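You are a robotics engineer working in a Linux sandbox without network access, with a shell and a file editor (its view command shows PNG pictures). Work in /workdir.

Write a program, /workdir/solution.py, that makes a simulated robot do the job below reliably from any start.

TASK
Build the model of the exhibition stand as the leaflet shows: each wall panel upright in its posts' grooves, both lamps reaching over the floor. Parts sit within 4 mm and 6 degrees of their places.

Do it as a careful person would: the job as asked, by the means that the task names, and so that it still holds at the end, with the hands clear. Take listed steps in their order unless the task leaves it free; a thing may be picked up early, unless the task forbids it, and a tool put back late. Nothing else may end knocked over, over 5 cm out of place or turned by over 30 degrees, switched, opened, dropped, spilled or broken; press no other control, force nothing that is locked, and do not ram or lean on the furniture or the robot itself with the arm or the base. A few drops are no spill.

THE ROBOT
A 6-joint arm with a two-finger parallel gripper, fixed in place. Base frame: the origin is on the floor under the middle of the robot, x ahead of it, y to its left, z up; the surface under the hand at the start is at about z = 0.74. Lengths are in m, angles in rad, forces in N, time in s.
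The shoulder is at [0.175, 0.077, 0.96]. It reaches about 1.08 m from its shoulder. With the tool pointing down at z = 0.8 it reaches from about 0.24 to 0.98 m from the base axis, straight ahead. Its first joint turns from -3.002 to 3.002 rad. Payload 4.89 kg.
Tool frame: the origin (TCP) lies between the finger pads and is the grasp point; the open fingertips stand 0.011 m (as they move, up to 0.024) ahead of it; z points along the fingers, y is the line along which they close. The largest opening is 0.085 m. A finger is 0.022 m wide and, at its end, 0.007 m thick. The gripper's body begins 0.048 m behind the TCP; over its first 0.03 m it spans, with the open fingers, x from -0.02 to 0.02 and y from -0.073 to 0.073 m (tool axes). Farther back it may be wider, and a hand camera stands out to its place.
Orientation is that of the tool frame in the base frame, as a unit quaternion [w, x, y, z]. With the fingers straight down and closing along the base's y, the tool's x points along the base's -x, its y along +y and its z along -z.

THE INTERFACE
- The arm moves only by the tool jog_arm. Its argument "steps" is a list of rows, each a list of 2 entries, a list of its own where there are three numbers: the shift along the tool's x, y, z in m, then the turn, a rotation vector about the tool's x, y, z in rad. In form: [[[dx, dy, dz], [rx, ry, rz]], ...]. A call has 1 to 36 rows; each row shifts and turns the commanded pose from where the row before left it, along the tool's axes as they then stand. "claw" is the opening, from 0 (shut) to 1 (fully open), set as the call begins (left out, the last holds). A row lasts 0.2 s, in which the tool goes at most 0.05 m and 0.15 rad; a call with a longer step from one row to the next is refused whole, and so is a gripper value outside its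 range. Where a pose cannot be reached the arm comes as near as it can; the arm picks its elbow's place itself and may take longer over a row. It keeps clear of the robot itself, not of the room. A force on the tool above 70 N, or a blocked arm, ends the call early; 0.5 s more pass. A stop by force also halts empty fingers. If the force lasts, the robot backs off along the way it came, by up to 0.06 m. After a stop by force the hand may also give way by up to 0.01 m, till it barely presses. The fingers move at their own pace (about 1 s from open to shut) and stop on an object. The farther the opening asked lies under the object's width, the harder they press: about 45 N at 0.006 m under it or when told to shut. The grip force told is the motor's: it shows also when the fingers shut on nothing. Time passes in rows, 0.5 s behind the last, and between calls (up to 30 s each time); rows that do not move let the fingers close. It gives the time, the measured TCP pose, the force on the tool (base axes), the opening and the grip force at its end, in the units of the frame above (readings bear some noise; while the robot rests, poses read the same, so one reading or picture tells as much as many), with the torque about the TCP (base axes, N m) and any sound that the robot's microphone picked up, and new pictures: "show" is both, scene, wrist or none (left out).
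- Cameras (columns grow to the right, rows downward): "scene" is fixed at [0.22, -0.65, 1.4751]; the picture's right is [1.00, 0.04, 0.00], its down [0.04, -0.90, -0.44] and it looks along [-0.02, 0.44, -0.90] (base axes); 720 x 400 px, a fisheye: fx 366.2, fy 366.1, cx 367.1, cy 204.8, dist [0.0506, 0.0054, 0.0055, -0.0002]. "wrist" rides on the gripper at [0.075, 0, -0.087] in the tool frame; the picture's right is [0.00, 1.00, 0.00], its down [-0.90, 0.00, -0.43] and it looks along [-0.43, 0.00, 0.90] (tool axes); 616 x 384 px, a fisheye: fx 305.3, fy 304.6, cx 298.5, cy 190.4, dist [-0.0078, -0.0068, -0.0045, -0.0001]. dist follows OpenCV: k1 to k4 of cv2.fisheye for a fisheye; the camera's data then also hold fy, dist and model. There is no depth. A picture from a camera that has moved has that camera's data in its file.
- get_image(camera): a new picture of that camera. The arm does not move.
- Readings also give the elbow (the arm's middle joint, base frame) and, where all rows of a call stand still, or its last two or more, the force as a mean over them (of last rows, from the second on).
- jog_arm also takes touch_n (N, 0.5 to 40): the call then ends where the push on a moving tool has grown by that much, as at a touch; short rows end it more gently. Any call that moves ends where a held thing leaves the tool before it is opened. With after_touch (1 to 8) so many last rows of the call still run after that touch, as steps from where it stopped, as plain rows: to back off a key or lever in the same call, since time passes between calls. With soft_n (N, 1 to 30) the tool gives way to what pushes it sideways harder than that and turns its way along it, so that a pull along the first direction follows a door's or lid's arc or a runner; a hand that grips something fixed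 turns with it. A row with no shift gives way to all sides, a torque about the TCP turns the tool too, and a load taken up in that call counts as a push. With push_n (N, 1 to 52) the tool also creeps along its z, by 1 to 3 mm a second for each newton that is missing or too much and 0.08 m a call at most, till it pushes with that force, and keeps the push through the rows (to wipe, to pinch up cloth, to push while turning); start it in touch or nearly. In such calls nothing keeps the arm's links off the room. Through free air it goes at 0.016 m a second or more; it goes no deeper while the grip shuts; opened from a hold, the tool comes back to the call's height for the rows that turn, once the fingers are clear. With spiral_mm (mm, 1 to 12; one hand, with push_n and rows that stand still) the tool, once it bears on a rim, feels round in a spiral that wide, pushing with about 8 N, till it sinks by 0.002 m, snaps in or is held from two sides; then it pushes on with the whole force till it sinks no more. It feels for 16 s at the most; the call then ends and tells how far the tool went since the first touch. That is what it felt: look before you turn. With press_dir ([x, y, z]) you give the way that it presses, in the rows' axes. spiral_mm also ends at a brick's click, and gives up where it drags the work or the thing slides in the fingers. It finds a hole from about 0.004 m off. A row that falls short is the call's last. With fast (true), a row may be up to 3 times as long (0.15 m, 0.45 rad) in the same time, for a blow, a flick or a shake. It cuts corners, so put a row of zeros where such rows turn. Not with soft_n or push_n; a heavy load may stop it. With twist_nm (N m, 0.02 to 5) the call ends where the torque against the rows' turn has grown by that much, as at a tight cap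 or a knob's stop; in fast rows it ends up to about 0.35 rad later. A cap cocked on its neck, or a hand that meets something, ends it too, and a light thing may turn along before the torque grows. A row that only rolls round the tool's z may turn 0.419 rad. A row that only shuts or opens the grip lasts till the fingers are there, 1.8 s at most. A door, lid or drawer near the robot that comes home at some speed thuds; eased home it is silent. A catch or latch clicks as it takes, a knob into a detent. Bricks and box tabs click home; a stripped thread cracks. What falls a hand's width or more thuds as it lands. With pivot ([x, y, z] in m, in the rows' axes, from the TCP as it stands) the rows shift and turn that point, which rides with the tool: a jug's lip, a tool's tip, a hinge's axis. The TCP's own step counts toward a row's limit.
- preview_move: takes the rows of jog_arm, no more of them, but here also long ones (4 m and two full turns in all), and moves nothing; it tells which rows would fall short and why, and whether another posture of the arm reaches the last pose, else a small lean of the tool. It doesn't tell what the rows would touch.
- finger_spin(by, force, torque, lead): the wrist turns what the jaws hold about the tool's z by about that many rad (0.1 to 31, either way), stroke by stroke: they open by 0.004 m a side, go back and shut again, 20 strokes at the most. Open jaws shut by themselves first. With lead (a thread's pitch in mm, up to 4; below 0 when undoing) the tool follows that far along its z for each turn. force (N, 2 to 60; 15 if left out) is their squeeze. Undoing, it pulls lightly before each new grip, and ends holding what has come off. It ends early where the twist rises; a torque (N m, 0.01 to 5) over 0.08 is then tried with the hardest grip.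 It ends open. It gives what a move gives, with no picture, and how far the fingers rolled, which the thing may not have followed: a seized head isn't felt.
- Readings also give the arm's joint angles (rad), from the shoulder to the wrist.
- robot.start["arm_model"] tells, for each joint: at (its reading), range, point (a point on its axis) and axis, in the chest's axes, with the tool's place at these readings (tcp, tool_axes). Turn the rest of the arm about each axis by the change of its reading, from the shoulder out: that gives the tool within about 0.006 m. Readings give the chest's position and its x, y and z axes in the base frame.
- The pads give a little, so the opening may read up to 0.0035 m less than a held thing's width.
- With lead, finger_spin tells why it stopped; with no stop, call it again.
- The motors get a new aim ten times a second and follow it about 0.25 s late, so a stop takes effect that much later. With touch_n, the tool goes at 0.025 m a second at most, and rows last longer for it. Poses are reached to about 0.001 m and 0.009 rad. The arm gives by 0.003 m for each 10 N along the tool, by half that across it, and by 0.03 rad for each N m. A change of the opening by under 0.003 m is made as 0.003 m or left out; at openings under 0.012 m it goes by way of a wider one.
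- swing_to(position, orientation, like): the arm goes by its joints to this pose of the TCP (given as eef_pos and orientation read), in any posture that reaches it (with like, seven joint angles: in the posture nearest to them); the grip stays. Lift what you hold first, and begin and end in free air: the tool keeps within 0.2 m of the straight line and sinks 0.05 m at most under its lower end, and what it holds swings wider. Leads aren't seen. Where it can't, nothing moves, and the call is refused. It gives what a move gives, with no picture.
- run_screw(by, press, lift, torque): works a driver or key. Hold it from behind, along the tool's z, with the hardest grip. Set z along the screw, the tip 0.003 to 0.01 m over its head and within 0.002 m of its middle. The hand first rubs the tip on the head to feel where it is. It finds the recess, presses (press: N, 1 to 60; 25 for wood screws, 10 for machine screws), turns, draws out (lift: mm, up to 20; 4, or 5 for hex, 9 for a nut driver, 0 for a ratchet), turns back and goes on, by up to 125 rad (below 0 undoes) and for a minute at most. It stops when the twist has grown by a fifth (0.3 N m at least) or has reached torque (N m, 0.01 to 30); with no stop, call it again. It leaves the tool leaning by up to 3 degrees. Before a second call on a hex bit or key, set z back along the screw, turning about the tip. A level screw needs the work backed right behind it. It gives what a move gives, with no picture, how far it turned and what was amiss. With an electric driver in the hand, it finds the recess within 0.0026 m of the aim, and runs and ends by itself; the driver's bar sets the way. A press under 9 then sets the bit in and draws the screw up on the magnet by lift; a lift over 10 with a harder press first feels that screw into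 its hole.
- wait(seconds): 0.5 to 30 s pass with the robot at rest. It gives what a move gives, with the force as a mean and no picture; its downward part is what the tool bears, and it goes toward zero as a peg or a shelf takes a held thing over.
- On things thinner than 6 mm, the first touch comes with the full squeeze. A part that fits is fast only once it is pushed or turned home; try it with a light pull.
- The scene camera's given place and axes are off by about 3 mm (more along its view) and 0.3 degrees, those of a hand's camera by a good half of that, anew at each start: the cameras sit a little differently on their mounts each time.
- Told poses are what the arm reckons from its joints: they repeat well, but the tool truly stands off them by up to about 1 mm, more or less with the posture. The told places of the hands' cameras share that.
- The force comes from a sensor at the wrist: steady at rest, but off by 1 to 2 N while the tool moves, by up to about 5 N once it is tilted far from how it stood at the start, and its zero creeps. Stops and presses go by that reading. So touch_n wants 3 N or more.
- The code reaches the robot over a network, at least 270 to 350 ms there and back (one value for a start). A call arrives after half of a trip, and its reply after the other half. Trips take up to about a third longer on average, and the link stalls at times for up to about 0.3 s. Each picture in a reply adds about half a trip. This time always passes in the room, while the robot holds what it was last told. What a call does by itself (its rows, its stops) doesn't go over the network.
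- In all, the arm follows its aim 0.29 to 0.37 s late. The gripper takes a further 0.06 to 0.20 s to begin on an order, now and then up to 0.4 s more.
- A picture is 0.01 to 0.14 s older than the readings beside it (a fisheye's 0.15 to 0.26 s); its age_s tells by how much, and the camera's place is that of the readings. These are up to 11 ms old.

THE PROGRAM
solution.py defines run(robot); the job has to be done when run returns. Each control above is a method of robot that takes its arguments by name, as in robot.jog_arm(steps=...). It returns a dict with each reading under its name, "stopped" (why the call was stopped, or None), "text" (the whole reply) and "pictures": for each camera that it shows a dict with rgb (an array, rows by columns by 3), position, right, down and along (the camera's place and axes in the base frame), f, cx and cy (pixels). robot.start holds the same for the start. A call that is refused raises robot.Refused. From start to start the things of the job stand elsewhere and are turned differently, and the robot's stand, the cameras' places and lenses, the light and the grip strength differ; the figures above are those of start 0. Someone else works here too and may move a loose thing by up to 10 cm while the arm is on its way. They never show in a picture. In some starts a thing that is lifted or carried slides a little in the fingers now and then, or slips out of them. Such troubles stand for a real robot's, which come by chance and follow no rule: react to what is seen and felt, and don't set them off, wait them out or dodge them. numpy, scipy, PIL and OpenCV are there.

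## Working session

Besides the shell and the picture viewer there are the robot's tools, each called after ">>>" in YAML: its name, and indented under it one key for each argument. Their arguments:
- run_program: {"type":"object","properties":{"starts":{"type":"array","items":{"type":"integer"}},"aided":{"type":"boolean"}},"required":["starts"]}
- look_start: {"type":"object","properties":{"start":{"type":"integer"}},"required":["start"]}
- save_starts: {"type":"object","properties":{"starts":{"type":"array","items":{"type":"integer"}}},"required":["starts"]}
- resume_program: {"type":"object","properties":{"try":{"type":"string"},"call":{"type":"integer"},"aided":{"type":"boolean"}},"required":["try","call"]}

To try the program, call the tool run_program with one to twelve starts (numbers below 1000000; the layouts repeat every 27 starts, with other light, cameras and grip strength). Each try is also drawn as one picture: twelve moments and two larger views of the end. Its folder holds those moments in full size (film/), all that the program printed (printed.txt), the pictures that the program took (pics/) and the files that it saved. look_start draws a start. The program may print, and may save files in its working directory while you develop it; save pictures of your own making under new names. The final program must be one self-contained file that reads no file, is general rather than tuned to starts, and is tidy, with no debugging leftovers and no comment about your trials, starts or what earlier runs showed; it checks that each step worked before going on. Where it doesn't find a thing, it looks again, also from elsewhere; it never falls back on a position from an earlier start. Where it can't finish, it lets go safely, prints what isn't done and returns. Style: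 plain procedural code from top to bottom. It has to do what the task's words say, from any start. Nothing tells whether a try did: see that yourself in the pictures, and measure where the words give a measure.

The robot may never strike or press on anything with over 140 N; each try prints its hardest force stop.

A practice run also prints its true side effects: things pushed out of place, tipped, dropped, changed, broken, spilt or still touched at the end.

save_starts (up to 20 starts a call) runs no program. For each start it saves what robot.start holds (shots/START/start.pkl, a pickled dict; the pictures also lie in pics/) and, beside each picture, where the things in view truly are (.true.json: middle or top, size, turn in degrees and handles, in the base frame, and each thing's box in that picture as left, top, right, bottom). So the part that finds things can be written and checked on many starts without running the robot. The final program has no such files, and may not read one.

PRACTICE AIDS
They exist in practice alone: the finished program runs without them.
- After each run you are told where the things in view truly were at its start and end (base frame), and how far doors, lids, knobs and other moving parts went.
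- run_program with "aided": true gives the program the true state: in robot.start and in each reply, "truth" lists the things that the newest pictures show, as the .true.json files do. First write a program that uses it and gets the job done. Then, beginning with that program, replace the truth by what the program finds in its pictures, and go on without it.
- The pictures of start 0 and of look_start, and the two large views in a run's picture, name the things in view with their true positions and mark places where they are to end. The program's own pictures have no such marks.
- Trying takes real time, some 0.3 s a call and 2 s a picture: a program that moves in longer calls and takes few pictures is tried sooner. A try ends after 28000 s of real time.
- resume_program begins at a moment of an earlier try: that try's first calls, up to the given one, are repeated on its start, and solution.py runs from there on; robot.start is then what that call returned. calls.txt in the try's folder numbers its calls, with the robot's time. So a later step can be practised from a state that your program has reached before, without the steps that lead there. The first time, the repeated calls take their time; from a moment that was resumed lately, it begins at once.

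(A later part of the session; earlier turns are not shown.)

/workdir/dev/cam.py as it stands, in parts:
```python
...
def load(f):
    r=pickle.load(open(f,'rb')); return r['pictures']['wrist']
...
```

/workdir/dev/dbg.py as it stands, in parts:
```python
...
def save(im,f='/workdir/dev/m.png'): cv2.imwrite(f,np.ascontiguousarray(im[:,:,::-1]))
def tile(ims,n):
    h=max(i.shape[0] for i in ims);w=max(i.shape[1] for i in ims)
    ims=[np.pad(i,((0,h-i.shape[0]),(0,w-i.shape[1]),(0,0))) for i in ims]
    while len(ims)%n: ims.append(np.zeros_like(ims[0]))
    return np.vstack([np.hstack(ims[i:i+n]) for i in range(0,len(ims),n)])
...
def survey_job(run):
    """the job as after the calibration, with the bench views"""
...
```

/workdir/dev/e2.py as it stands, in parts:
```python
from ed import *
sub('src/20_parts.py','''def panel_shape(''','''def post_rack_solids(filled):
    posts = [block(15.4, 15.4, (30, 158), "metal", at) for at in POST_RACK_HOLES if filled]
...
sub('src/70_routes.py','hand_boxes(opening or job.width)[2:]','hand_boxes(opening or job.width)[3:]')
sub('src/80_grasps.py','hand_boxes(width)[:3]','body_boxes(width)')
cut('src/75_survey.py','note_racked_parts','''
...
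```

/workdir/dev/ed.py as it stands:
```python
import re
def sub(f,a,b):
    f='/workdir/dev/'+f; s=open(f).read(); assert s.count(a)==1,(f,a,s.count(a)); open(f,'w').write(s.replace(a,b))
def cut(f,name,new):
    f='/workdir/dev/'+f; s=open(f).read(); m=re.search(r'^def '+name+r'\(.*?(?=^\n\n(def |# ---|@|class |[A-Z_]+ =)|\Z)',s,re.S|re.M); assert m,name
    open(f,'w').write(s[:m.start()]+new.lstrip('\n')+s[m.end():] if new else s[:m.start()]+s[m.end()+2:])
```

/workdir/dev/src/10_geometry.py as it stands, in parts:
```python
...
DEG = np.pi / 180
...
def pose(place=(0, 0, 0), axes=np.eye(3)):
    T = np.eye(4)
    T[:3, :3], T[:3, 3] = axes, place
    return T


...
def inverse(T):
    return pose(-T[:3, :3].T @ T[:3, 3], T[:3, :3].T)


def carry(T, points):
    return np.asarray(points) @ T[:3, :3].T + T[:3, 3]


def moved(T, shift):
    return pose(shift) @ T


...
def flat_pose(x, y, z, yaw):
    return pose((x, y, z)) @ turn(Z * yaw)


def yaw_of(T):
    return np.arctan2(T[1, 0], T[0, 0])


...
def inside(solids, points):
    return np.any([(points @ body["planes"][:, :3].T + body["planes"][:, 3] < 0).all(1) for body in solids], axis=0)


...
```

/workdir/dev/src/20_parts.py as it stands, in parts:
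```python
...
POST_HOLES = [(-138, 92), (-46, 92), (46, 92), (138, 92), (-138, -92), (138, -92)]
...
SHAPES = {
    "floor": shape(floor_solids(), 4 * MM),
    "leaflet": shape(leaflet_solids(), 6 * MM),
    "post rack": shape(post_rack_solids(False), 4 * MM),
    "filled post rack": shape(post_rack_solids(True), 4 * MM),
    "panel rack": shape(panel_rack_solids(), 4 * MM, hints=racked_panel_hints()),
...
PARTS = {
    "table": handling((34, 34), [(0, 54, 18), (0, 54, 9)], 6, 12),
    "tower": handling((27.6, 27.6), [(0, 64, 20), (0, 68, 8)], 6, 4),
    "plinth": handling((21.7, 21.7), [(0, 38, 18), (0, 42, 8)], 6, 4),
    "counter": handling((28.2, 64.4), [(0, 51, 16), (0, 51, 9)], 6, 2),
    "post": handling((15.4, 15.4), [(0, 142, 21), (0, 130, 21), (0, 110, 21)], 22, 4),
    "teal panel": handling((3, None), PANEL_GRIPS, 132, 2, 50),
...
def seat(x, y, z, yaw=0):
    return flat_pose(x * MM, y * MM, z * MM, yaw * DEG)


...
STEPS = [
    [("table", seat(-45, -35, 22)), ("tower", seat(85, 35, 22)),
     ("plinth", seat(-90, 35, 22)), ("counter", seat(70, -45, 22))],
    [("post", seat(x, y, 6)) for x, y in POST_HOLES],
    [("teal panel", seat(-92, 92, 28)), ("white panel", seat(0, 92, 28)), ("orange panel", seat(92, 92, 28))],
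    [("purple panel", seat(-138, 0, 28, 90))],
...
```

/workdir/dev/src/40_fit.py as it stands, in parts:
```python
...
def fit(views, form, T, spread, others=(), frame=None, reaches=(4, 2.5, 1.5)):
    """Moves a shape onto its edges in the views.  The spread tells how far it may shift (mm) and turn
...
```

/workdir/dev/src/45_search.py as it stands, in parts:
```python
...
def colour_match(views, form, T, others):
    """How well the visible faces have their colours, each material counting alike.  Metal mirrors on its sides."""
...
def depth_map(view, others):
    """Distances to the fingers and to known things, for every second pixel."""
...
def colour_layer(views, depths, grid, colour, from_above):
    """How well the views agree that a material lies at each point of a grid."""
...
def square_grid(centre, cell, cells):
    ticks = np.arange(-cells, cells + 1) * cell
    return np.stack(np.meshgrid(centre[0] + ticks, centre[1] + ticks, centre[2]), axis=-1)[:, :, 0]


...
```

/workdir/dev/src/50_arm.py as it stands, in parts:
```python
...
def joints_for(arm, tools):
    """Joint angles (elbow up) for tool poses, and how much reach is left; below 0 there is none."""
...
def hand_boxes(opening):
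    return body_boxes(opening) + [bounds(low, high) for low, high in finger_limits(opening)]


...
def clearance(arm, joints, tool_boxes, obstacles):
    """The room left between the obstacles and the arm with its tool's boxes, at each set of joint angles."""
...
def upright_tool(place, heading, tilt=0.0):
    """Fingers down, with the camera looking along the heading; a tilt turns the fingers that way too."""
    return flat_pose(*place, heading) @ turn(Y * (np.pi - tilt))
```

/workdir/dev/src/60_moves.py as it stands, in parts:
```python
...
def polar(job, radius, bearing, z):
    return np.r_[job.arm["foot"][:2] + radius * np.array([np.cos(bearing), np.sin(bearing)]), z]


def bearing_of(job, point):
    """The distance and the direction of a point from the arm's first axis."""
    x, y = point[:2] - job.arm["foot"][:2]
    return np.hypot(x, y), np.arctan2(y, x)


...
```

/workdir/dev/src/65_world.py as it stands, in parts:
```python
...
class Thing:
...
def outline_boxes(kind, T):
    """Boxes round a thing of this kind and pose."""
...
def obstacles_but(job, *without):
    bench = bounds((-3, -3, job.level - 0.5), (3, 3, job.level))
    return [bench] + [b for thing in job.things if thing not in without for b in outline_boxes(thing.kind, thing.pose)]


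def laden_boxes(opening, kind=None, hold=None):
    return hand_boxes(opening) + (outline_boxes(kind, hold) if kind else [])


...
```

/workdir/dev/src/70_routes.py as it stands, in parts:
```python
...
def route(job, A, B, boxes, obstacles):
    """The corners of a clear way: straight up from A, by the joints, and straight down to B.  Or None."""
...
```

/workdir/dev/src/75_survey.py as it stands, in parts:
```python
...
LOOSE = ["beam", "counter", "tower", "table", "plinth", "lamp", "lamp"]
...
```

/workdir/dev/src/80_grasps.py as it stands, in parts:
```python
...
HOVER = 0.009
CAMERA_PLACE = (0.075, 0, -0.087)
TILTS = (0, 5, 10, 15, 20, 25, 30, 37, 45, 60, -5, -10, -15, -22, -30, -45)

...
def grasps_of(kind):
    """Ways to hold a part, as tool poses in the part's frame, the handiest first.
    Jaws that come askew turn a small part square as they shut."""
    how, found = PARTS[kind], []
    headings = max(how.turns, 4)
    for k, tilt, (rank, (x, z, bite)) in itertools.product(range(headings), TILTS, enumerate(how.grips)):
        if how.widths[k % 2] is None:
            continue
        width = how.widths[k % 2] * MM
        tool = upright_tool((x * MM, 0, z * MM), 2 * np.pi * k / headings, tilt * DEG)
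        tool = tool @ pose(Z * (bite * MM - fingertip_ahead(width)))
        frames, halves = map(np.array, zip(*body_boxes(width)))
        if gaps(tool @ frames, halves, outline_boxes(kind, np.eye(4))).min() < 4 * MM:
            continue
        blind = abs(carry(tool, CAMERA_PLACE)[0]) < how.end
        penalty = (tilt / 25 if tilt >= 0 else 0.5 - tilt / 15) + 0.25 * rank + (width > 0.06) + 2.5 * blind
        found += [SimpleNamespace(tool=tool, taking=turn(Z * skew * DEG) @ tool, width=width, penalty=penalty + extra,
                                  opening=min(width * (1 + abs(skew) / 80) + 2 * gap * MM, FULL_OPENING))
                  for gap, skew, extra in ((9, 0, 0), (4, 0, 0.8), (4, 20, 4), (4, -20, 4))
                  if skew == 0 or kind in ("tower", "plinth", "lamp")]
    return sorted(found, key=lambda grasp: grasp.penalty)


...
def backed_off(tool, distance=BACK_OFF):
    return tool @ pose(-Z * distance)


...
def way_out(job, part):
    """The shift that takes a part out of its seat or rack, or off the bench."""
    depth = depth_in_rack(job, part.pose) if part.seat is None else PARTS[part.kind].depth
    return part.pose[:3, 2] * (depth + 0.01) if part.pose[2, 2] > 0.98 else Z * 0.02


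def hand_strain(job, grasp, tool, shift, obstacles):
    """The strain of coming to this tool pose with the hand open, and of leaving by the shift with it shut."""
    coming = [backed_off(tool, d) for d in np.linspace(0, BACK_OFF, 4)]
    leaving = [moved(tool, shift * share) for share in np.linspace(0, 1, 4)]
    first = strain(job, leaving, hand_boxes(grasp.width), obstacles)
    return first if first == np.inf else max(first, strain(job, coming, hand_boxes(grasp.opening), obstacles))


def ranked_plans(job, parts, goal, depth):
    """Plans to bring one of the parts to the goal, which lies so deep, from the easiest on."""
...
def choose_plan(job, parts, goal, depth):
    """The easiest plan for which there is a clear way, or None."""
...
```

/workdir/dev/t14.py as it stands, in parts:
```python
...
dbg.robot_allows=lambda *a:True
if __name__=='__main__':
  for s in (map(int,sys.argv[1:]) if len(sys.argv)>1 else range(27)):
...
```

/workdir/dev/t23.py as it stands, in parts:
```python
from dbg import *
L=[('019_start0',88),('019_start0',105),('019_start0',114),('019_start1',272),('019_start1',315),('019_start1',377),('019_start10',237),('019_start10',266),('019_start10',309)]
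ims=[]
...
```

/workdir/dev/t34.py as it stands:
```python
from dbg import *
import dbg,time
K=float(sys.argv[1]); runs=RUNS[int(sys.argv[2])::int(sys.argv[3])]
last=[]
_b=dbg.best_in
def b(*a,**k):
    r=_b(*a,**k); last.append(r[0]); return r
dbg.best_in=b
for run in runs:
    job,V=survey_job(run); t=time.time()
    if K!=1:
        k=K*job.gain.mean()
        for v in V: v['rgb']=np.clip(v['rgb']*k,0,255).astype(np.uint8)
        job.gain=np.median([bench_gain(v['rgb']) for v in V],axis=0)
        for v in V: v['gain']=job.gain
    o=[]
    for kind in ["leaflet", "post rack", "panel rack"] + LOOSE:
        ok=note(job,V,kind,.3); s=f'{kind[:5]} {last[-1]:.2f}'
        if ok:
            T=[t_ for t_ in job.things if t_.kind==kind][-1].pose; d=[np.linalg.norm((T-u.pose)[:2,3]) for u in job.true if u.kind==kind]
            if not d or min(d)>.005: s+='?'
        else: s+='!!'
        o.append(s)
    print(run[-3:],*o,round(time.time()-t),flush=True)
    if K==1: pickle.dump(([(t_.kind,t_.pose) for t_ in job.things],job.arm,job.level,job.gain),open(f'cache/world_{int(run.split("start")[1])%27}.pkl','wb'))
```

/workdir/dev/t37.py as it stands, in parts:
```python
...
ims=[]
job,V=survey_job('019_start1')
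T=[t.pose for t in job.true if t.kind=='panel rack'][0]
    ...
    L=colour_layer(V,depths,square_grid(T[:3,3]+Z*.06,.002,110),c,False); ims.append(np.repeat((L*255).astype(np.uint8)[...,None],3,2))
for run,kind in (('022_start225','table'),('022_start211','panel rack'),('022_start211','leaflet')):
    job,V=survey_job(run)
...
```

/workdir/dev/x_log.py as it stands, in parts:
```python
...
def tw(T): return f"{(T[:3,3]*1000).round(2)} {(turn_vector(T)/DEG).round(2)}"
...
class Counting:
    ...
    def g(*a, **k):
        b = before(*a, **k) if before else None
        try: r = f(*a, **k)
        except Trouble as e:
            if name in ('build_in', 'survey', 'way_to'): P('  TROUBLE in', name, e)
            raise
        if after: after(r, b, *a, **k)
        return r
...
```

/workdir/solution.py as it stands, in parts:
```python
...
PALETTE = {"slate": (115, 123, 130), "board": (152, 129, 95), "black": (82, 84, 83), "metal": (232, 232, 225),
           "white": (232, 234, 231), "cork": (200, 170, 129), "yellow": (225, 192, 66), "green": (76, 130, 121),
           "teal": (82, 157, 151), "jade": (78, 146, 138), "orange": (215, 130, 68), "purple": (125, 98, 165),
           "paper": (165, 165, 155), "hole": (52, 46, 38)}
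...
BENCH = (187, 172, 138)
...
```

View /workdir/dev/m.png

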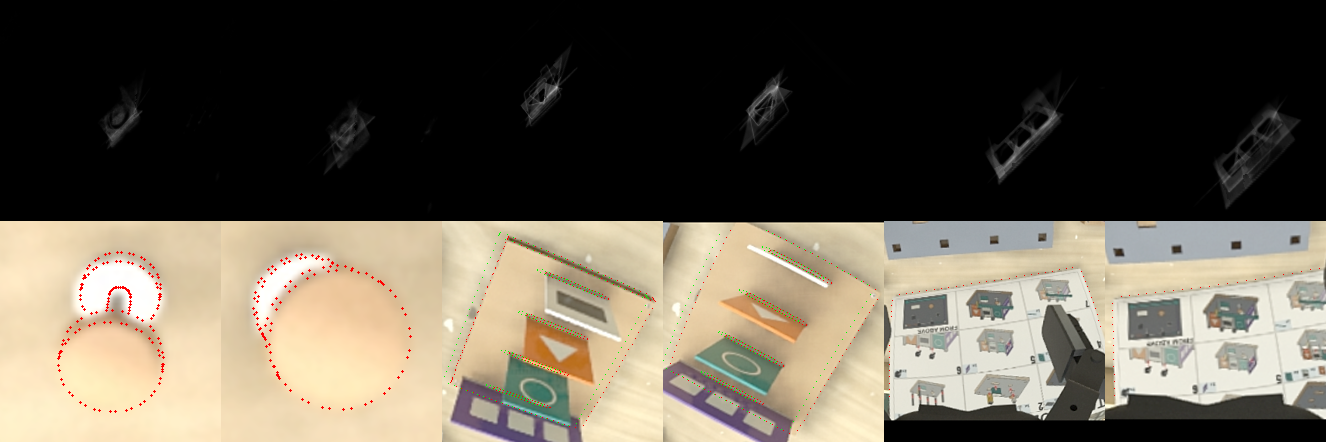

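```bash
cd /workdir/dev; ls cache | grep world | tr '\n' ' '; cat > wd.py <<'EOF'
from dbg import *
import dbg,time
dbg.robot_allows=lambda *a:True
def world(s):
    th,arm,level,gain=pickle.load(open(f'/workdir/dev/cache/world_{s}.pkl','rb'))
    job=SimpleNamespace(arm=arm,level=level,held=None,things=[Thing(k,T) for k,T in th],gain=gain,chance=np.random.default_rng(0))
    job.floor=job.things[0]
    b=bearing_of(job,job.floor.pose[:3,3])[1]
    job.aim=job.tool=upright_tool(polar(job,0.5,b,1.15),b); job.width=.085
    return job
import os
LAY=[s for s in range(27) if os.path.exists(f'/workdir/dev/cache/world_{s}.pkl')]
def tilt_of(g): return round(float(np.arcsin(np.clip(g.tool[2,0],-1,1))/DEG))
EOF
cat > t38.py <<'EOF'
from wd import *
for s in LAY[int(sys.argv[1])::2]:
    job=world(s); t=time.time(); o=[]
    far=max(bearing_of(job,(job.floor.pose@seat(x,y,0))[:3,3])[0] for x,y in POST_HOLES)
    for step in STEPS:
        for kind,S in sorted(step,key=lambda p:-bearing_of(job,(job.floor.pose@p[1])[:3,3])[0]):
            parts=[t_ for t_ in job.things if t_.kind==kind and t_.seat is None]
            if not parts: o.append(kind[:3]+'?'); continue
            p=choose_plan(job,parts,job.floor.pose@S,PARTS[kind].depth)
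            part=p.part if p else parts[0]
            if not p or p.cost>2.5: o.append(kind[:3]+(f'{p.cost:.1f}/{tilt_of(p.grasp)}' if p else '-NONE'))
            part.seat=S; part.pose=job.floor.pose@S
    print(s,f'far {far:.3f} yaw {(yaw_of(job.floor.pose)-bearing_of(job,job.floor.pose[:3,3])[1])/DEG%360:.0f}',' '.join(o),round(time.time()-t),flush=True)
EOF
export OMP_NUM_THREADS=1; (timeout 570 python3 t38.py 0 > o1.txt &  timeout 570 python3 t38.py 1 > o2.txt; wait); cat o1.txt o2.txt | sort -n
```

```text
world_0.pkl world_1.pkl world_10.pkl world_11.pkl world_12.pkl world_13.pkl world_14.pkl world_15.pkl world_16.pkl world_17.pkl world_18.pkl world_19.pkl world_2.pkl world_20.pkl world_21.pkl world_22.pkl world_23.pkl world_3.pkl world_4.pkl world_5.pkl world_6.pkl world_7.pkl world_8.pkl world_9.pkl 0 far 0.671 yaw 260 lam-NONE bea3.6/0 3
1 far 0.828 yaw 263 lam-NONE lam2.6/-15 3
2 far 0.934 yaw 255 pos4.3/-10 tea-NONE whi4.8/-25 ora2.7/-5 lam-NONE 5
3 far 0.884 yaw 259 tea2.7/-20 lam-NONE lam3.3/0 4
4 far 0.855 yaw 266 pli3.2/-30 lam-NONE 4
5 far 0.922 yaw 256 pos3.7/-10 tea-NONE whi2.8/-10 pur3.5/-25 lam-NONE lam3.1/-15 5
6 far 0.912 yaw 265 tow5.3/-30 pos3.1/-10 pos2.7/-10 tea-NONE whi-NONE ora-NONE lam-NONE 6
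7 far 0.815 yaw 257 lam-NONE 3
8 far 0.804 yaw 265 lam-NONE 3
9 far 0.877 yaw 91 lam-NONE 4
10 far 0.746 yaw 279 lam-NONE 3
11 far 0.846 yaw 261 cou4.1/15 lam-NONE 3
12 far 0.836 yaw 95 lam-NONE lam3.4/-5 3
13 far 0.952 yaw 67 pos4.4/-60 lam-NONE 5
14 far 0.843 yaw 258 tow4.1/-5 lam-NONE lam3.4/-15 2
15 far 0.825 yaw 257 lam-NONE 3
16 far 0.854 yaw 74 cou-NONE lam-NONE 3
17 far 0.929 yaw 262 pos3.9/-10 pos2.6/-10 tea-NONE whi-NONE ora-NONE pur-NONE lam-NONE 5
18 far 0.876 yaw 263 lam-NONE lam3.5/0 4
19 far 0.839 yaw 268 lam-NONE lam3.3/10 3
20 far 0.859 yaw 73 lam-NONE 3
21 far 0.880 yaw 98 lam9.5/-45 3
22 far 0.873 yaw 275 lam-NONE 4
23 far 0.809 yaw 78 lam-NONE 3
```

```bash
cd /workdir/dev; cat > t39.py <<'EOF'
from wd import *
job=world(int(sys.argv[1]))
for step in STEPS:
    for kind,S in sorted(step,key=lambda p:-bearing_of(job,(job.floor.pose@p[1])[:3,3])[0]):
        parts=[t_ for t_ in job.things if t_.kind==kind and t_.seat is None]
        if kind=='lamp':
            P=list(itertools.islice(ranked_plans(job,parts,job.floor.pose@S,.011),25)); print(len(P),[(round(p.cost,1),tilt_of(p.grasp)) for p in P[:6]])
            for plan in P[:3]:
                part, grasp = plan.part, plan.grasp
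                take = part.pose @ grasp.taking
                over = moved(job.floor.pose@S @ plan.spin @ grasp.tool, Z * (.011 + HOVER))
                boxes = laden_boxes(grasp.width, part.kind, inverse(grasp.tool))
                print(bool(route(job, job.aim, backed_off(take), hand_boxes(grasp.opening), obstacles_but(job))), bool(route(job, moved(take, way_out(job, part)), over, boxes, obstacles_but(job, part))))
            g=grasps_of('lamp')[0]; 
            for g in grasps_of('lamp')[:4]:
                tool=job.floor.pose@S@g.tool; J=joints_for(job.arm,tool); print(J[1],[ (t.kind,clearance(job.arm,J[0],hand_boxes(g.opening),outline_boxes(t.kind,t.pose))) for t in job.things if clearance(job.arm,J[0],hand_boxes(g.opening),outline_boxes(t.kind,t.pose))[0]<.007])
        part=parts[0]
        part.seat=S; part.pose=job.floor.pose@S
EOF
python3 t39.py 15
```

```text
0 []
[0.1002] []
[-1.] []
[0.1236] []
[-1.] []
25 [(np.float64(2.0), 0), (np.float64(2.2), -5), (np.float64(2.4), -10), (np.float64(2.6), -15), (np.float64(2.8), 0), (np.float64(2.8), 0)]
True True
True True
True True
[0.1185] []
[-1.] []
[0.1424] []
[-1.] []
```

```bash
cd /workdir/dev; cat > t39.py <<'EOF'
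from wd import *
for s in LAY:
    job=world(s); L=[t.pose[:2,3] for t in job.things if t.kind=='lamp']; print(s,round(np.linalg.norm(L[0]-L[1])*1e3),end=' | ')
print(SHAPES['lamp']['corners'].mean(0))
EOF
python3 t39.py; grep "best lamp" /workdir/runs/022_start21[89]/log.txt /workdir/runs/020_start204/log.txt; diff src_bak_019/45_search.py src/45_search.py | tail -60
```

```text
0 0 | 1 0 | 2 0 | 3 0 | 4 0 | 5 0 | 6 0 | 7 0 | 8 0 | 9 0 | 10 0 | 11 0 | 12 0 | 13 0 | 14 0 | 15 0 | 16 0 | 17 0 | 18 0 | 19 0 | 20 0 | 21 420 | 22 0 | 23 0 | [-0.     -0.0253  0.0148]
/workdir/runs/022_start218/log.txt:[18]   best lamp 0.57 [836.2 273.  739.7] yaw 135.0 tilt [-0.  0.]
/workdir/runs/022_start218/log.txt:[18]   best lamp 0.49 [1006.   366.4  739.3] yaw -161.9 tilt [-0.  0.]
/workdir/runs/022_start219/log.txt:[18]   best lamp 0.46 [678.8 321.3 739. ] yaw -121.4 tilt [-0. -0.]
/workdir/runs/022_start219/log.txt:[18]   best lamp 0.4 [764.5 289.  739.6] yaw -89.0 tilt [-0. -0.]
<     heights = np.array([100 - distances_to([body], eye, directions, 0) for body in form["solids"]])
<     colours = np.array([body["colour"] or "" for body in form["solids"]])[heights.argmax(0)]
---
>     heights = np.array([100 - distances_to([body], eye, directions, 0) for body in solids])
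>     colours = np.array([body["colour"] or "" for body in solids])[heights.argmax(0)]
106,107c106,107
<     layers = [(colour_layer(views, depths, square_grid(centre + Z * height, cell, inner + rim), colour), stencil)
<               for colour, height, stencil in stencils(form, rest, cell, rim)]
---
>     layers = [(colour_layer(views, depths, square_grid(centre + Z * height, cell, inner + rim), colour, top), stencil)
>               for solids, top in form["hints"] for colour, height, stencil in stencils(solids, rest, cell, rim)]
121c121
< def judge(views, form, T, spread, others, reaches=(4, 2.5, 1.5), frame=None):
---
> def judge(views, form, T, spread, others, reaches=(4, 2.5, 1.5)):
123c123
<     T, agreement, _ = fit(views, form, T, spread, others, frame, reaches)
---
>     T, agreement, _ = fit(views, form, T, spread, others, None, reaches)
127,140c127,151
< def search(views, depths, form, rest, centre, radius, others, count=1):
<     """The best poses of a shape that rests on the level of the centre, with their ratings."""
<     size = np.ptp(carry(rest, form["corners"]), axis=0)
<     guesses = [T for T in likely_poses(views, depths, form, rest, centre, radius, 12 + count)
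<                if not any(inside(solids, carry(inverse(U) @ T, [Z * 5 * MM])) for solids, U in others)]
<     guesses[count:] = sorted(guesses[count:], key=lambda T: -colour_match(views, form, T, others))
<     quarters = (0, 1, 2, 3) if max(size[:2]) < 0.06 else (0, 2)
<     found = []
<     for guess in guesses[:2 + count]:
<         turned = [turned_about(guess[:3, 3], Z * k * np.pi / 2) @ guess for k in quarters]
<         rating, T = max((judge(views, form, T, (8, 8, 1, 0.1, 0.1, 20), others, (6, 4, 2.5, 1.5)) for T in turned),
<                         key=lambda pair: pair[0])
<         found.append((rating, T))
<     return sorted(found, key=lambda pair: -pair[0])
---
> def best_of(rated):
>     return max(rated, key=lambda pair: pair[0], default=(0, None))
> 
> 
> def search(views, form, rest, centre, radius, others, quarters):
>     """The rating and the pose of the best match for a shape that rests on the level of the centre.
>     Guesses are tried in their quarter turns till one is good; a weak best is fitted again from all round it."""
>     def best_turned(T, shift=(0, 0, 0)):
>         middle = carry(T, form["corners"].mean(0))
>         return best_of(judge(views, form, moved(turned_about(middle, Z * k * np.pi / 2) @ T, shift),
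>                              (8, 8, 1, 0.1, 0.1, 20), others, (6, 4, 2.5, 1.5)) for k in quarters)
> 
>     depths = [depth_map(view, others) for view in views]
>     guesses = [T for T in likely_poses(views, depths, form, rest, centre, radius, 40)
>                if not any(inside(solids, carry(inverse(U) @ T, [form["corners"].mean(0)])) for solids, U in others)]
>     guesses[2:] = sorted(guesses[2:], key=lambda T: -colour_match(views, form, T, others))
>     best = best_of(map(best_turned, guesses[:2]))
>     for guess in guesses[2:2 + 24 // len(quarters)]:
>         if best[0] < GOOD:
>             best = best_of([best, best_turned(guess)])
>     step = np.clip(np.linalg.norm(form["high"] - form["low"]) / 25, 3 * MM, 10 * MM)
>     for way in (X, -X, Y, -Y, X + Y, -X - Y, X - Y, Y - X):
>         if 0 < best[0] < GOOD:
>             best = best_of([best, best_turned(best[1], step * way)])
>     return bestgrep: /workdir/runs/020_start204/log.txt: No such file or directory
```

```bash
cd /workdir/dev; cat > e1.py <<'EOF'
from ed import *
f='src/45_search.py'
cut(f,'judge','''
def overlaps(form, T, others):
    middles = [body["corners"].mean(0) for body in form["solids"]]
    return any(inside(solids, carry(inverse(U) @ T, middles)).any() for solids, U in others)


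def judge(views, form, T, spread, others):
    """Fits a shape and rates the outcome by its edges and colours.  Its room must not be taken already."""
    T, agreement, _ = fit(views, form, T, spread, others, None, (6, 4, 2.5, 1.5))
    return 0 if overlaps(form, T, others) else agreement * np.sqrt(colour_match(views, form, T, others)), T
''')
sub(f,'(8, 8, 1, 0.1, 0.1, 20), others, (6, 4, 2.5, 1.5)) for k','(8, 8, 1, 0.1, 0.1, 20), others) for k')
sub(f,'''centre, radius, 40)
               if not any(inside(solids, carry(inverse(U) @ T, [form["corners"].mean(0)])) for solids, U in others)]''','''centre, radius, 40) if not overlaps(form, T, others)]''')
EOF
python3 e1.py; grep -n "judge(" src/*; export OMP_NUM_THREADS=1; (timeout 575 python3 t34.py 1 0 2 > o1.txt &  timeout 575 python3 t34.py 1 1 2 > o2.txt; wait); cat o1.txt o2.txt | awk '{print $1,$3,$5,$7,$9,$11,$13,$15,$17,$19,$21}'; python3 t39.py
```

```text
src/45_search.py:126:def judge(views, form, T, spread, others):
src/45_search.py:141:        return best_of(judge(views, form, moved(turned_about(middle, Z * k * np.pi / 2) @ T, shift),
rt0 0.63 0.51 0.41 0.59 0.67 0.65 0.62 0.52 0.50 0.43
t10 0.57 0.55 0.42 0.61 0.69 0.62 0.68 0.55 0.52 0.52
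201 0.68 0.49 0.42 0.60 0.65 0.56 0.56 0.50 0.53 0.49
203 0.62 0.47 0.38 0.56 0.62 0.53 0.55 0.47 0.48 0.47
205 0.54 0.47 0.40 0.54 0.61 0.54 0.54 0.39 0.51 0.51
208 0.61 0.45 0.36 0.64 0.59 0.51 0.55 0.36 0.51 0.43
206 0.63 0.43 0.36 0.52 0.60 0.58 0.49 0.38 0.47 0.43
211 0.62? 0.52 0.49? 0.59 0.62 0.60 0.55 0.59 0.61 0.59
218 0.67 0.49 0.41 0.55 0.63 0.61 0.56 0.50 0.57 0.49
220 0.66 0.53 0.42 0.58 0.63 0.58 0.56 0.56 0.61 0.60
222 0.65 0.43 0.35 0.57 0.62 0.45 0.50 0.31 0.48 0.42
rt1 0.56 0.45 0.36 0.52 0.65 0.61 0.54 0.45 0.47 0.44
200 0.56 0.50? 0.43 0.62 0.63 0.67 0.64 0.64 0.58 0.58
202 0.58 0.49 0.41 0.62 0.67 0.61 0.60 0.50 0.62 0.54
204 0.64 0.45 0.38 0.55 0.64 0.57 0.57 0.47 0.52 0.44
207 0.58 0.51 0.41 0.57 0.68 0.60 0.54 0.57 0.59 0.56
209 0.58 0.49 0.40 0.67 0.77 0.63 0.56 0.49 0.51 0.50
210 0.57 0.47 0.39 0.60 0.70 0.51 0.61 0.44 0.57 0.47
212 0.59 0.52 0.41 0.59 0.65 0.62 0.60 0.47 0.59 0.55
219 0.63? 0.45 0.38 0.58 0.55 0.52 0.53 0.44 0.49 0.43
221 0.60 0.46 0.36 0.55 0.65 0.59 0.57 0.46 0.54 0.50
223 0.61 0.48 0.46 0.51 0.65 0.66 0.65 0.56 0.61 0.51
225 0.57 0.46 0.38 0.56 0.55 0.58 0.38? 0.45 0.49 0.43
0 417 | 1 117 | 2 194 | 3 92 | 4 116 | 5 85 | 6 237 | 7 335 | 8 0 | 9 249 | 10 167 | 11 120 | 12 118 | 13 246 | 14 264 | 15 314 | 16 131 | 17 205 | 18 286 | 19 411 | 20 183 | 21 420 | 22 194 | 23 351 | [-0.     -0.0253  0.0148]
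```

```bash
cd /workdir/dev; export OMP_NUM_THREADS=1; python3 t34.py 1 22 100;  (timeout 500 python3 t38.py 0 > o1.txt &  timeout 500 python3 t38.py 1 > o2.txt; wait); cat o1.txt o2.txt | sort -n
```

```text
224 leafl 0.62 post  0.49 panel 0.39 beam 0.56 count 0.68 tower 0.60 table 0.60 plint 0.53 lamp 0.55 lamp 0.54 45
0 far 0.671 yaw 260 bea3.6/0 3
1 far 0.828 yaw 263 lam2.6/-15 lam8.8/10 4
2 far 0.934 yaw 255 pos4.3/-10 tea-NONE whi4.8/-25 ora2.7/-5 lam2.7/-10 lam-NONE 7
3 far 0.884 yaw 259 tea2.7/-20 lam3.3/0 7
4 far 0.855 yaw 266 pli3.2/-30 5
5 far 0.922 yaw 256 pos3.7/-10 tea-NONE whi2.8/-10 pur3.5/-25 lam3.1/-15 6
6 far 0.912 yaw 265 tow5.3/-30 pos3.1/-10 pos2.7/-10 tea-NONE whi-NONE ora-NONE lam2.5/-10 5
7 far 0.815 yaw 257 lam6.6/-15 3
8 far 0.804 yaw 265  3
9 far 0.877 yaw 91  4
10 far 0.746 yaw 279  4
11 far 0.846 yaw 261 cou4.1/15 3
12 far 0.836 yaw 95 lam3.4/-5 lam5.8/-30 3
13 far 0.952 yaw 67 pos4.4/-60 6
14 far 0.843 yaw 258 tow4.1/-5 lam3.5/-15 lam-NONE 3
15 far 0.825 yaw 257  3
16 far 0.854 yaw 74 cou-NONE 4
17 far 0.929 yaw 262 pos3.9/-10 pos2.6/-10 tea-NONE whi-NONE ora-NONE pur-NONE lam-NONE 6
18 far 0.876 yaw 263 lam3.5/0 4
19 far 0.839 yaw 268 lam3.4/-20 lam3.4/10 3
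20 far 0.859 yaw 73  4
21 far 0.880 yaw 98 lam9.5/-45 4
22 far 0.873 yaw 275  5
23 far 0.809 yaw 78  3
```

```bash
cd /workdir/runs; ls 020_start202 | head -20; grep -n "=====" 020_start202/printed.txt | head; awk '/===== post/{f=1} f' 020_start202/printed.txt | head -70 | cut -c1-170
```

```text
c
calls.txt
film
film.png
pics
printed.txt
solution.py
v
19:[18] ===== counter 195 s
29:[35] ===== table 257 s
39:[50] ===== tower 301 s
49:[67] ===== plinth 353 s
59:[84] ===== post 401 s
109:[190] ===== post 722 s
116:[203] ===== post 805 s
[84] ===== post 401 s
[85]   plan (4.4, '[ -0.    -2.68 143.55] [-90.73  90.73  52.38]', 0.033)
[86]   confirm post 1 0.71 [-0.49 -2.7   0.9 ] [ 0.18  0.12 -0.47]
[90]   took 16.0 [-0.   -0.33  0.39] [ 0.11 -0.   -0.  ]
[93]   hold 0.66 [0.49 0.68 0.42] [ 0.11 -0.62 -0.14]
[93]   floor True 0.62 [-0.01 -0.32 -0.04] [ 0.12 -0.05 -0.02]
[98]   steer 4 [0.51 0.45 0.11] [ 0.82  0.12 -0.08]
[99]   POKE post False [ 0.19  0.65 23.91] [ 0.9   0.16 -0.15] [1.2, -2.7, -4.2]
[102]   hold 0.64 [ 0.1  -0.01  0.05] [ 0.01 -0.25 -0.01]
[102]   floor True 0.67 [-0.    0.39  0.17] [ 0.   -0.    0.01]
[105]   steer 2 [ 0.22  0.36 -0.12] [-0.09 -0.25 -0.06]
[106]   POKE post False [ 0.3   0.42 23.69] [ 0.1  -0.14 -0.09] [1.0, -2.6, -3.7]
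[109]   hold 0.71 [-0.33  0.03  0.78] [-0.02 -0.02  0.05]
[109]   floor True 0.67 [ 0.   -0.45 -0.2 ] [0.   0.   0.01]
[114]   steer 4 [-0.49  0.33 -0.03] [ 0.17 -0.26 -0.07]
[115]   POKE post False [-0.13 -0.08 22.36] [ 0.03 -0.38 -0.02] [0.7, -3.8, -5.0]
[118]   hold 0.63 [ 0.52 -0.03 -0.2 ] [-0.02 -1.44  0.05]
[118]   floor True 0.67 [ 0.   -0.01  0.1 ] [-0.   -0.    0.02]
[123]   steer 4 [-0.53 -0.41 -0.85] [ 0.43 -0.4  -0.13]
[124]   POKE post False [-0.54 -0.42 23.46] [ 0.6  -0.39 -0.22] [0.8, -2.5, -3.6]
[127]   hold 0.65 [-2.13 -0.03 -1.12] [-0.04 -0.02  0.08]
[127]   floor True 0.74 [0.   0.27 0.07] [-0.    0.   -0.02]
[132]   steer 4 [-0.46  0.02  0.87] [ 0.04  0.44 -0.02]
[133]   POKE post False [-0.53 -0.54 25.87] [ 0.01  0.34 -0.07] [0.8, -1.9, -3.1]
[136]   hold 0.6 [ 0.32  0.03 -0.03] [ 0.02 -0.34 -0.03]
[136]   floor True 0.74 [-0.    0.16 -0.02] [ 0.   -0.    0.03]
[140]   steer 3 [0.16 0.09 0.65] [ 0.28  0.43 -0.03]
[141]   POKE post False [ 0.47  0.3  25.65] [ 0.35  0.31 -0.1 ] [0.6, -2.1, -3.1]
[144]   hold 0.66 [-0.26  0.01  0.32] [-0.01  1.14  0.01]
[144]   floor True 0.76 [ 0.   -0.11 -0.06] [ 0.    0.   -0.05]
[148]   steer 3 [ 0.05 -0.05  0.13] [-0.2  -0.39 -0.08]
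[151]   POKE post False [-0.07  0.95  7.25] [ 0.09 -0.53  0.04] [0.6, -3.1, -3.8]
[154]   hold 0.47 [-0.16  0.37  0.19] [-0.31  0.09  0.53]
[154]   floor False 0.0 [-0.    0.    0.03] [-0. -0.  0.]
[157]   confirm floor 3 0.09 [ 2.32 -2.15  0.86] [ 0.31 -1.38  0.21]
[157]   best floor 0.67 [570.2 723.1 740.3] yaw 110.7 tilt [-0.1  0. ]
[160]   hold 0.3 [ 0.09 -0.93  0.14] [ 0.02  0.37 -0.11]
[160]   floor True 0.8 [-0.    0.16  0.04] [ 0.   -0.    0.01]
[165]   steer 4 [-0.77  0.39 -1.29] [ 0.56 -0.47  0.48]
[166]   POKE post False [-0.78  0.88 22.2 ] [ 0.41 -0.44  0.47] [-0.6, -3.6, -3.8]
[169]   hold 0.25 [ 0.94 -0.86  1.  ] [-0.14 -0.2   0.17]
[169]   floor True 0.76 [ 0.   -0.2  -0.09] [-0.   -0.    0.03]
[174]   steer 4 [-0.21  0.33  0.73] [-0.6  -0.29  0.04]
[177]   POKE post True [-0.89 -0.22  2.14] [-0.42 -0.47 -0.19] [-2.6, -4.7, 4.1]
[179]   floor True 0.73 [ 2.   -0.79 -0.01] [ 0.   -0.    0.14]
[179]   confirm post 1 0.25 [-0.8   0.26 -0.94] [0.03 0.15 0.63]
[182]   confirm post 3 0.21 [ 3.41 -2.68  3.39] [-1.37 -1.59  0.18]
[182]   best post 0.16 [627.2 945.7 740.7] yaw -145.9 tilt [-0.  0.]
[190]   best post 0.14 [  -9.  1143.9  740.1] yaw -159.4 tilt [-0. -0.]
[190]   TROUBLE in build_in the post is not to be seen
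[190] ===== post 722 s
[191]   plan (6.2, '[ -0.    -2.68 143.55] [-90.73  90.73  52.38]', 0.033)
[192]   confirm post 1 0.29 [-0.13 -0.9  -0.24] [ 0.15  0.05 -0.38]
[195]   confirm post 3 0.2 [ 4.61 -0.87  3.38] [-0.72 -2.47 -1.45]
[195]   best post 0.14 [755.5 788.2 739.3] yaw -21.0 tilt [-0.  0.]
[203]   best post 0.22 [982.4  86.2 739.7] yaw 137.0 tilt [-0.1 -0.1]
[203]   TROUBLE in build_in the post is not to be seen
[203] ===== post 805 s
[204]   plan (6.2, '[ -0.    -2.68 143.55] [-90.73  90.73  52.38]', 0.033)
[205]   confirm post 1 0.22 [-1.71 -5.48 -1.  ] [0.34 0.55 4.12]
[208]   confirm post 3 0.23 [ 3.96 -2.23  3.44] [-1.12 -1.54  0.3 ]
[208]   best post 0.13 [755.2 787.7 739.3] yaw -23.3 tilt [-0.  0.]
[216]   best post 0.17 [723.3 802.6 741. ] yaw 4.6 tilt [-0.  0.]
[216]   TROUBLE in build_in the post is not to be seen
```

```bash
cd /workdir/runs; for r in 020_start20[1345789]; do echo $r $(grep -h POKE $r/printed.txt | awk '{k=$3; if($4=="panel"){k=$3; r=$5}else r=$4; printf "%s%s ", substr(k,1,3), (r=="True"?"+":"-")}'); done
```

```text
020_start201 cou+ tab+ pli- pli+ tow+ pos+ pos+ pos+ pos- pos- pos+ pos+ pos+ tea+ whi+ ora+ pur+ lam+ lam+ bea+
020_start203 pli+ tow+ tab+ cou+ pos+ pos+ pos+ pos+ pos+ pos+ tea+ whi+ ora+ pur+ lam+
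020_start204 pli+ tow+ tab+ cou- cou+ pos+ pos+ pos+ pos+ pos+ pos+ tea+ whi+ ora+ pur+ lam+ lam+ bea+
020_start205
020_start207 pli+ tow+ tab+ cou+ pos+ pos+ pos+ pos+ pos+ pos+ tea+ whi+ ora+ pur+ lam+ lam+ bea+
020_start208 pli+ tow+ tab+ cou+ pos+ pos+ pos+ pos+ pos+ pos+ tea+ ora+ whi+ pur+ lam+ lam+ bea+
020_start209 cou+ tab+ tow+ pli+ pos+ pos+ pos+ pos+ pos+ pos+ ora+ whi+ tea+ pur+ lam+ lam+ bea+
```

```bash
cd /workdir/dev; cat > e1.py <<'EOF'
from ed import *
f='src/80_grasps.py'
sub(f,'TILTS = (0, 5, 10, 15, 20, 25, 30, 37, 45, 60, -5','TILTS = (0, 5, 10, 15, 20, 25, 30, 37, 45, 52, 60, -5')
sub(f,'''        blind = abs(carry(tool, CAMERA_PLACE)[0]) < how.end
''','''        aside, _, ahead = carry(inverse(tool), -Z * 0.02) - CAMERA_PLACE
        blind = (abs(carry(tool, CAMERA_PLACE)[0]) < how.end) + 2 * (aside > 0.15 * ahead)
''')
f='src/20_parts.py'
sub(f,'[(0, 142, 21), (0, 130, 21), (0, 110, 21)]','[(0, z, 21) for z in (142, 130, 116, 103, 90)]')
EOF
python3 e1.py; cat > t39.py <<'EOF'
from wd import *
def top(job,size=520,span=1.0):
    b=bearing_of(job,job.floor.pose[:3,3]); F=flat_pose(*polar(job,b[0]-.05,b[1],0),b[1]); im=np.full((size*3//4,size,3),255,np.uint8)
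    for t in job.things:
        for T,h in outline_boxes(t.kind,t.pose):
            c=carry(inverse(F)@T,np.array(list(itertools.product(*[(-a,a) for a in h]))))
            p=np.c_[size/2-c[:,1]/span*size,size*3/8-c[:,0]/span*size].astype(np.int32)
            cv2.polylines(im,[cv2.convexHull(p)],True,(0,0,0) if t.kind not in PARTS else (200,0,0),1)
        if t.kind in LOOSE: cv2.putText(im,t.kind[:3],tuple(map(int,p.max(0))),0,.4,(0,0,255))
    return im
if __name__=='__main__':
    ims=[]
    for s in map(int,sys.argv[1:]):
        im=top(world(s)); cv2.putText(im,str(s),(5,20),0,.7,(0,0,0)); ims.append(im)
    save(tile(ims,3))
EOF
export OMP_NUM_THREADS=1; python3 t39.py 2 5 6 13 16 17;  (timeout 500 python3 t38.py 0 > o1.txt &  timeout 500 python3 t38.py 1 > o2.txt; wait); cat o1.txt o2.txt | sort -n | grep pos
```

```text
2 far 0.934 yaw 255 pos4.3/-10 tea-NONE whi4.8/-25 ora2.7/-5 lam2.7/-10 lam-NONE 6
5 far 0.922 yaw 256 pos3.7/-10 tea-NONE whi2.8/-10 pur3.5/-25 lam3.1/-15 5
6 far 0.912 yaw 265 tow5.3/-30 pos3.1/-10 pos2.7/-10 tea-NONE whi-NONE ora-NONE lam2.5/-10 6
13 far 0.952 yaw 67 pos9.4/-60 5
17 far 0.929 yaw 262 pos3.9/-10 pos2.6/-10 tea-NONE whi-NONE ora-NONE pur-NONE lam-NONE 5
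```

View /workdir/dev/m.png

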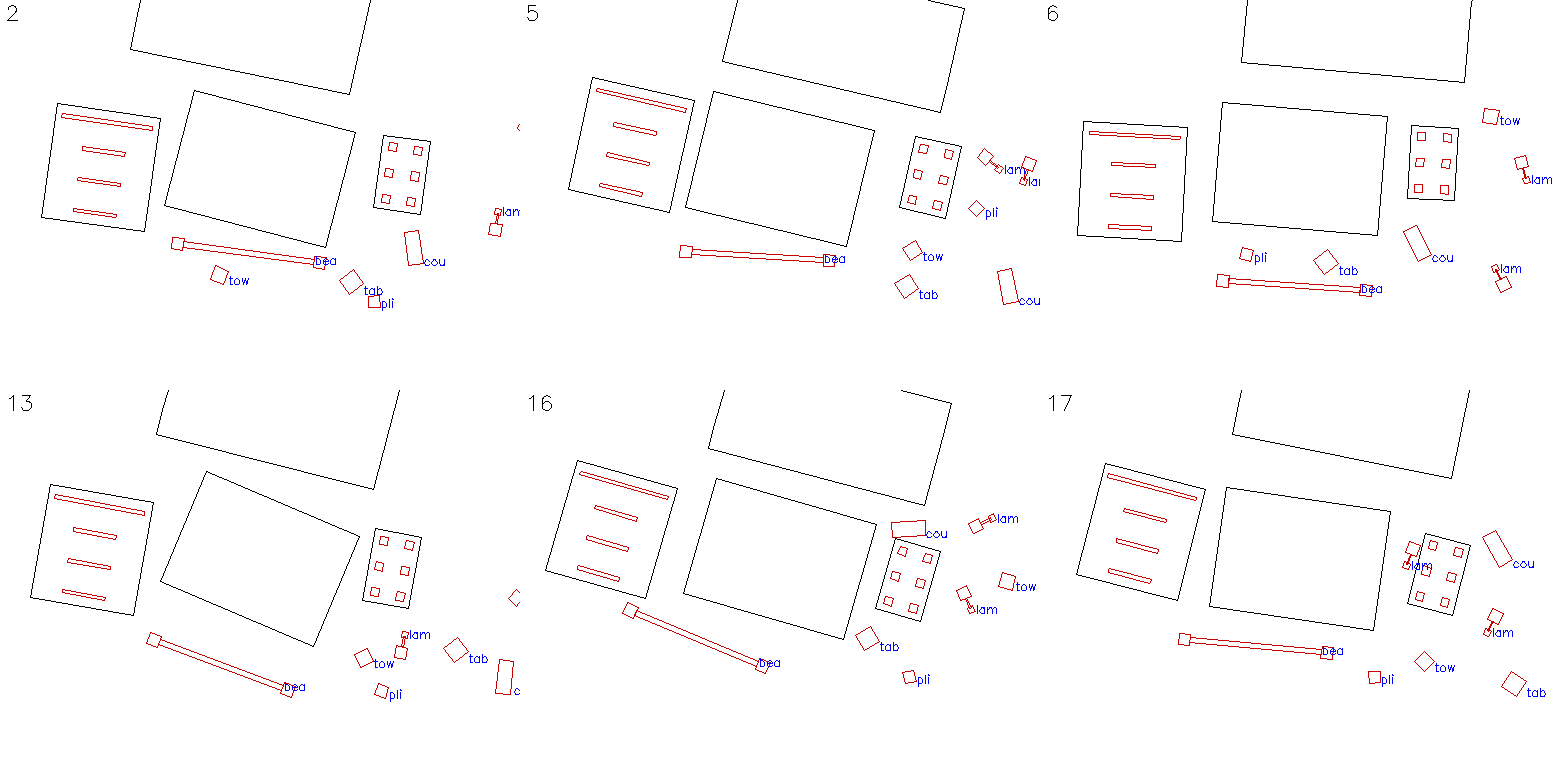

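```bash
cd /workdir/dev; cat > t40.py <<'EOF'
from wd import *
job=world(16); part=[t for t in job.things if t.kind=='counter'][0]
print(bearing_of(job,part.pose[:3,3]))
obs=obstacles_but(job,part)
res=[]
for g in grasps_of('counter'):
    tool=part.pose@g.taking
    poses=[backed_off(tool,d) for d in np.linspace(0,.05,4)]
    J,r=joints_for(job.arm,poses)
    if r.min()>0:
        c=clearance(job.arm,J,hand_boxes(g.opening),obs).min()
        who=[t.kind for t in job.things if t is not part and clearance(job.arm,J,hand_boxes(g.opening),outline_boxes(t.kind,t.pose)).min()<.0015]
        res.append((round(c*1e3,1),tilt_of(g),round(g.opening,3),round(yaw_of(g.tool)/DEG),round(r.min(),3),who,hand_strain(job,g,tool,Z*.01,obs)))
for r in sorted(res,key=lambda r:-r[0])[:14]: print(r)
EOF
python3 t40.py
```

```text
(np.float64(0.8170067422863578), np.float64(-0.8116657864947866))
(np.float64(-5.0), -15, 0.082, -90, np.float64(0.017), ['leaflet', 'post'], inf)
(np.float64(-5.0), -15, 0.072, -90, np.float64(0.017), ['leaflet', 'post'], inf)
(np.float64(-6.9), -15, 0.082, -90, np.float64(0.02), ['leaflet', 'post'], inf)
(np.float64(-6.9), -15, 0.072, -90, np.float64(0.02), ['leaflet', 'post'], inf)
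(np.float64(-7.3), 15, 0.082, 90, np.float64(0.017), ['post', 'post'], inf)
(np.float64(-7.3), 15, 0.072, 90, np.float64(0.017), ['post', 'post'], inf)
(np.float64(-9.0), -10, 0.082, -90, np.float64(0.043), ['post'], inf)
(np.float64(-9.0), -10, 0.072, -90, np.float64(0.043), ['post'], inf)
(np.float64(-10.6), -10, 0.082, -90, np.float64(0.046), ['post'], inf)
(np.float64(-10.6), -10, 0.072, -90, np.float64(0.046), ['post'], inf)
(np.float64(-12.0), 10, 0.082, 90, np.float64(0.043), ['post', 'post', 'post'], inf)
(np.float64(-12.0), 10, 0.072, 90, np.float64(0.043), ['post', 'post', 'post'], inf)
(np.float64(-13.0), -5, 0.082, -90, np.float64(0.07), ['post'], inf)
(np.float64(-13.0), -5, 0.072, -90, np.float64(0.07), ['post'], inf)
```

```bash
cd /workdir/dev; cat > e1.py <<'EOF'
from ed import *
f='src/80_grasps.py'
sub(f,'if how.widths[k % 2] is None:','if how.widths[k % 2] is None or (k % 2 and x):')
f='src/20_parts.py'
sub(f,'[(0, 51, 16), (0, 51, 9)]','[(0, 51, 16), (0, 51, 9), (-20, 48, 14), (20, 48, 14)]')
EOF
python3 e1.py; python3 t40.py | head -8; python3 - <<'EOF'
from wd import *
job=world(16); part=[t for t in job.things if t.kind=='counter']
p=choose_plan(job,part,job.floor.pose@STEPS[0][3][1],.006); print(p and (p.cost,tw(p.grasp.tool)))
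EOF
```

```text
(np.float64(0.8170067422863578), np.float64(-0.8116657864947866))
(np.float64(-2.0), -45, 0.036, 0, np.float64(0.151), ['post', 'post'], inf)
(np.float64(-2.0), 45, 0.036, 180, np.float64(0.151), ['post', 'post'], inf)
(np.float64(-4.7), -52, 0.036, 0, np.float64(0.15), ['floor', 'post', 'post'], inf)
(np.float64(-5.0), -15, 0.082, -90, np.float64(0.017), ['leaflet', 'post'], inf)
(np.float64(-5.0), -15, 0.072, -90, np.float64(0.017), ['leaflet', 'post'], inf)
(np.float64(-5.0), -37, 0.036, 0, np.float64(0.149), ['post'], inf)
(np.float64(-6.4), -52, 0.046, 0, np.float64(0.15), ['floor', 'post', 'post'], inf)
None
```

```bash
cd /workdir/dev; sed -i 's/(-20, 48, 14), (20, 48, 14)\]/(-25, 51, 12), (25, 51, 12)]/' src/20_parts.py; python3 t40.py | head -5; cat > t41.py <<'EOF'
from dbg import *
import dbg
PALETTE['bench']=BENCH
ims=[]
for run in ['019_start1','022_start225','020_start202','022_start218','022_start222','020_start205','019_start0','022_start206']:
    job,V=survey_job(run)
    g=square_grid(job.floor.pose[:3,3],.01,75)
    L=colour_layer(V,[depth_map(v,[]) for v in V],g,'bench',True)
    im=np.repeat((np.clip(L,0,1)*255).astype(np.uint8)[...,None],3,2)
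    ok=cv2.erode(L,np.ones((7,7)))>.3
    im[ok,0]=0
    r=np.linalg.norm(g[...,:2]-job.arm['foot'][:2],axis=-1); im[(abs(r-.45)<.005)|(abs(r-.8)<.005)]=(255,0,0)
    ims.append(cv2.resize(im[::-1],None,fx=2,fy=2,interpolation=cv2.INTER_NEAREST))
save(tile(ims,4))
EOF
python3 t41.py
```

```text
(np.float64(0.8170067422863578), np.float64(-0.8116657864947866))
(np.float64(-0.5), -52, 0.046, 0, np.float64(0.151), ['floor', 'post'], inf)
(np.float64(-0.5), -52, 0.036, 0, np.float64(0.151), ['floor', 'post'], inf)
(np.float64(-0.7), -45, 0.036, 0, np.float64(0.152), ['post'], inf)
(np.float64(-0.7), 45, 0.036, 180, np.float64(0.152), ['post'], inf)
```

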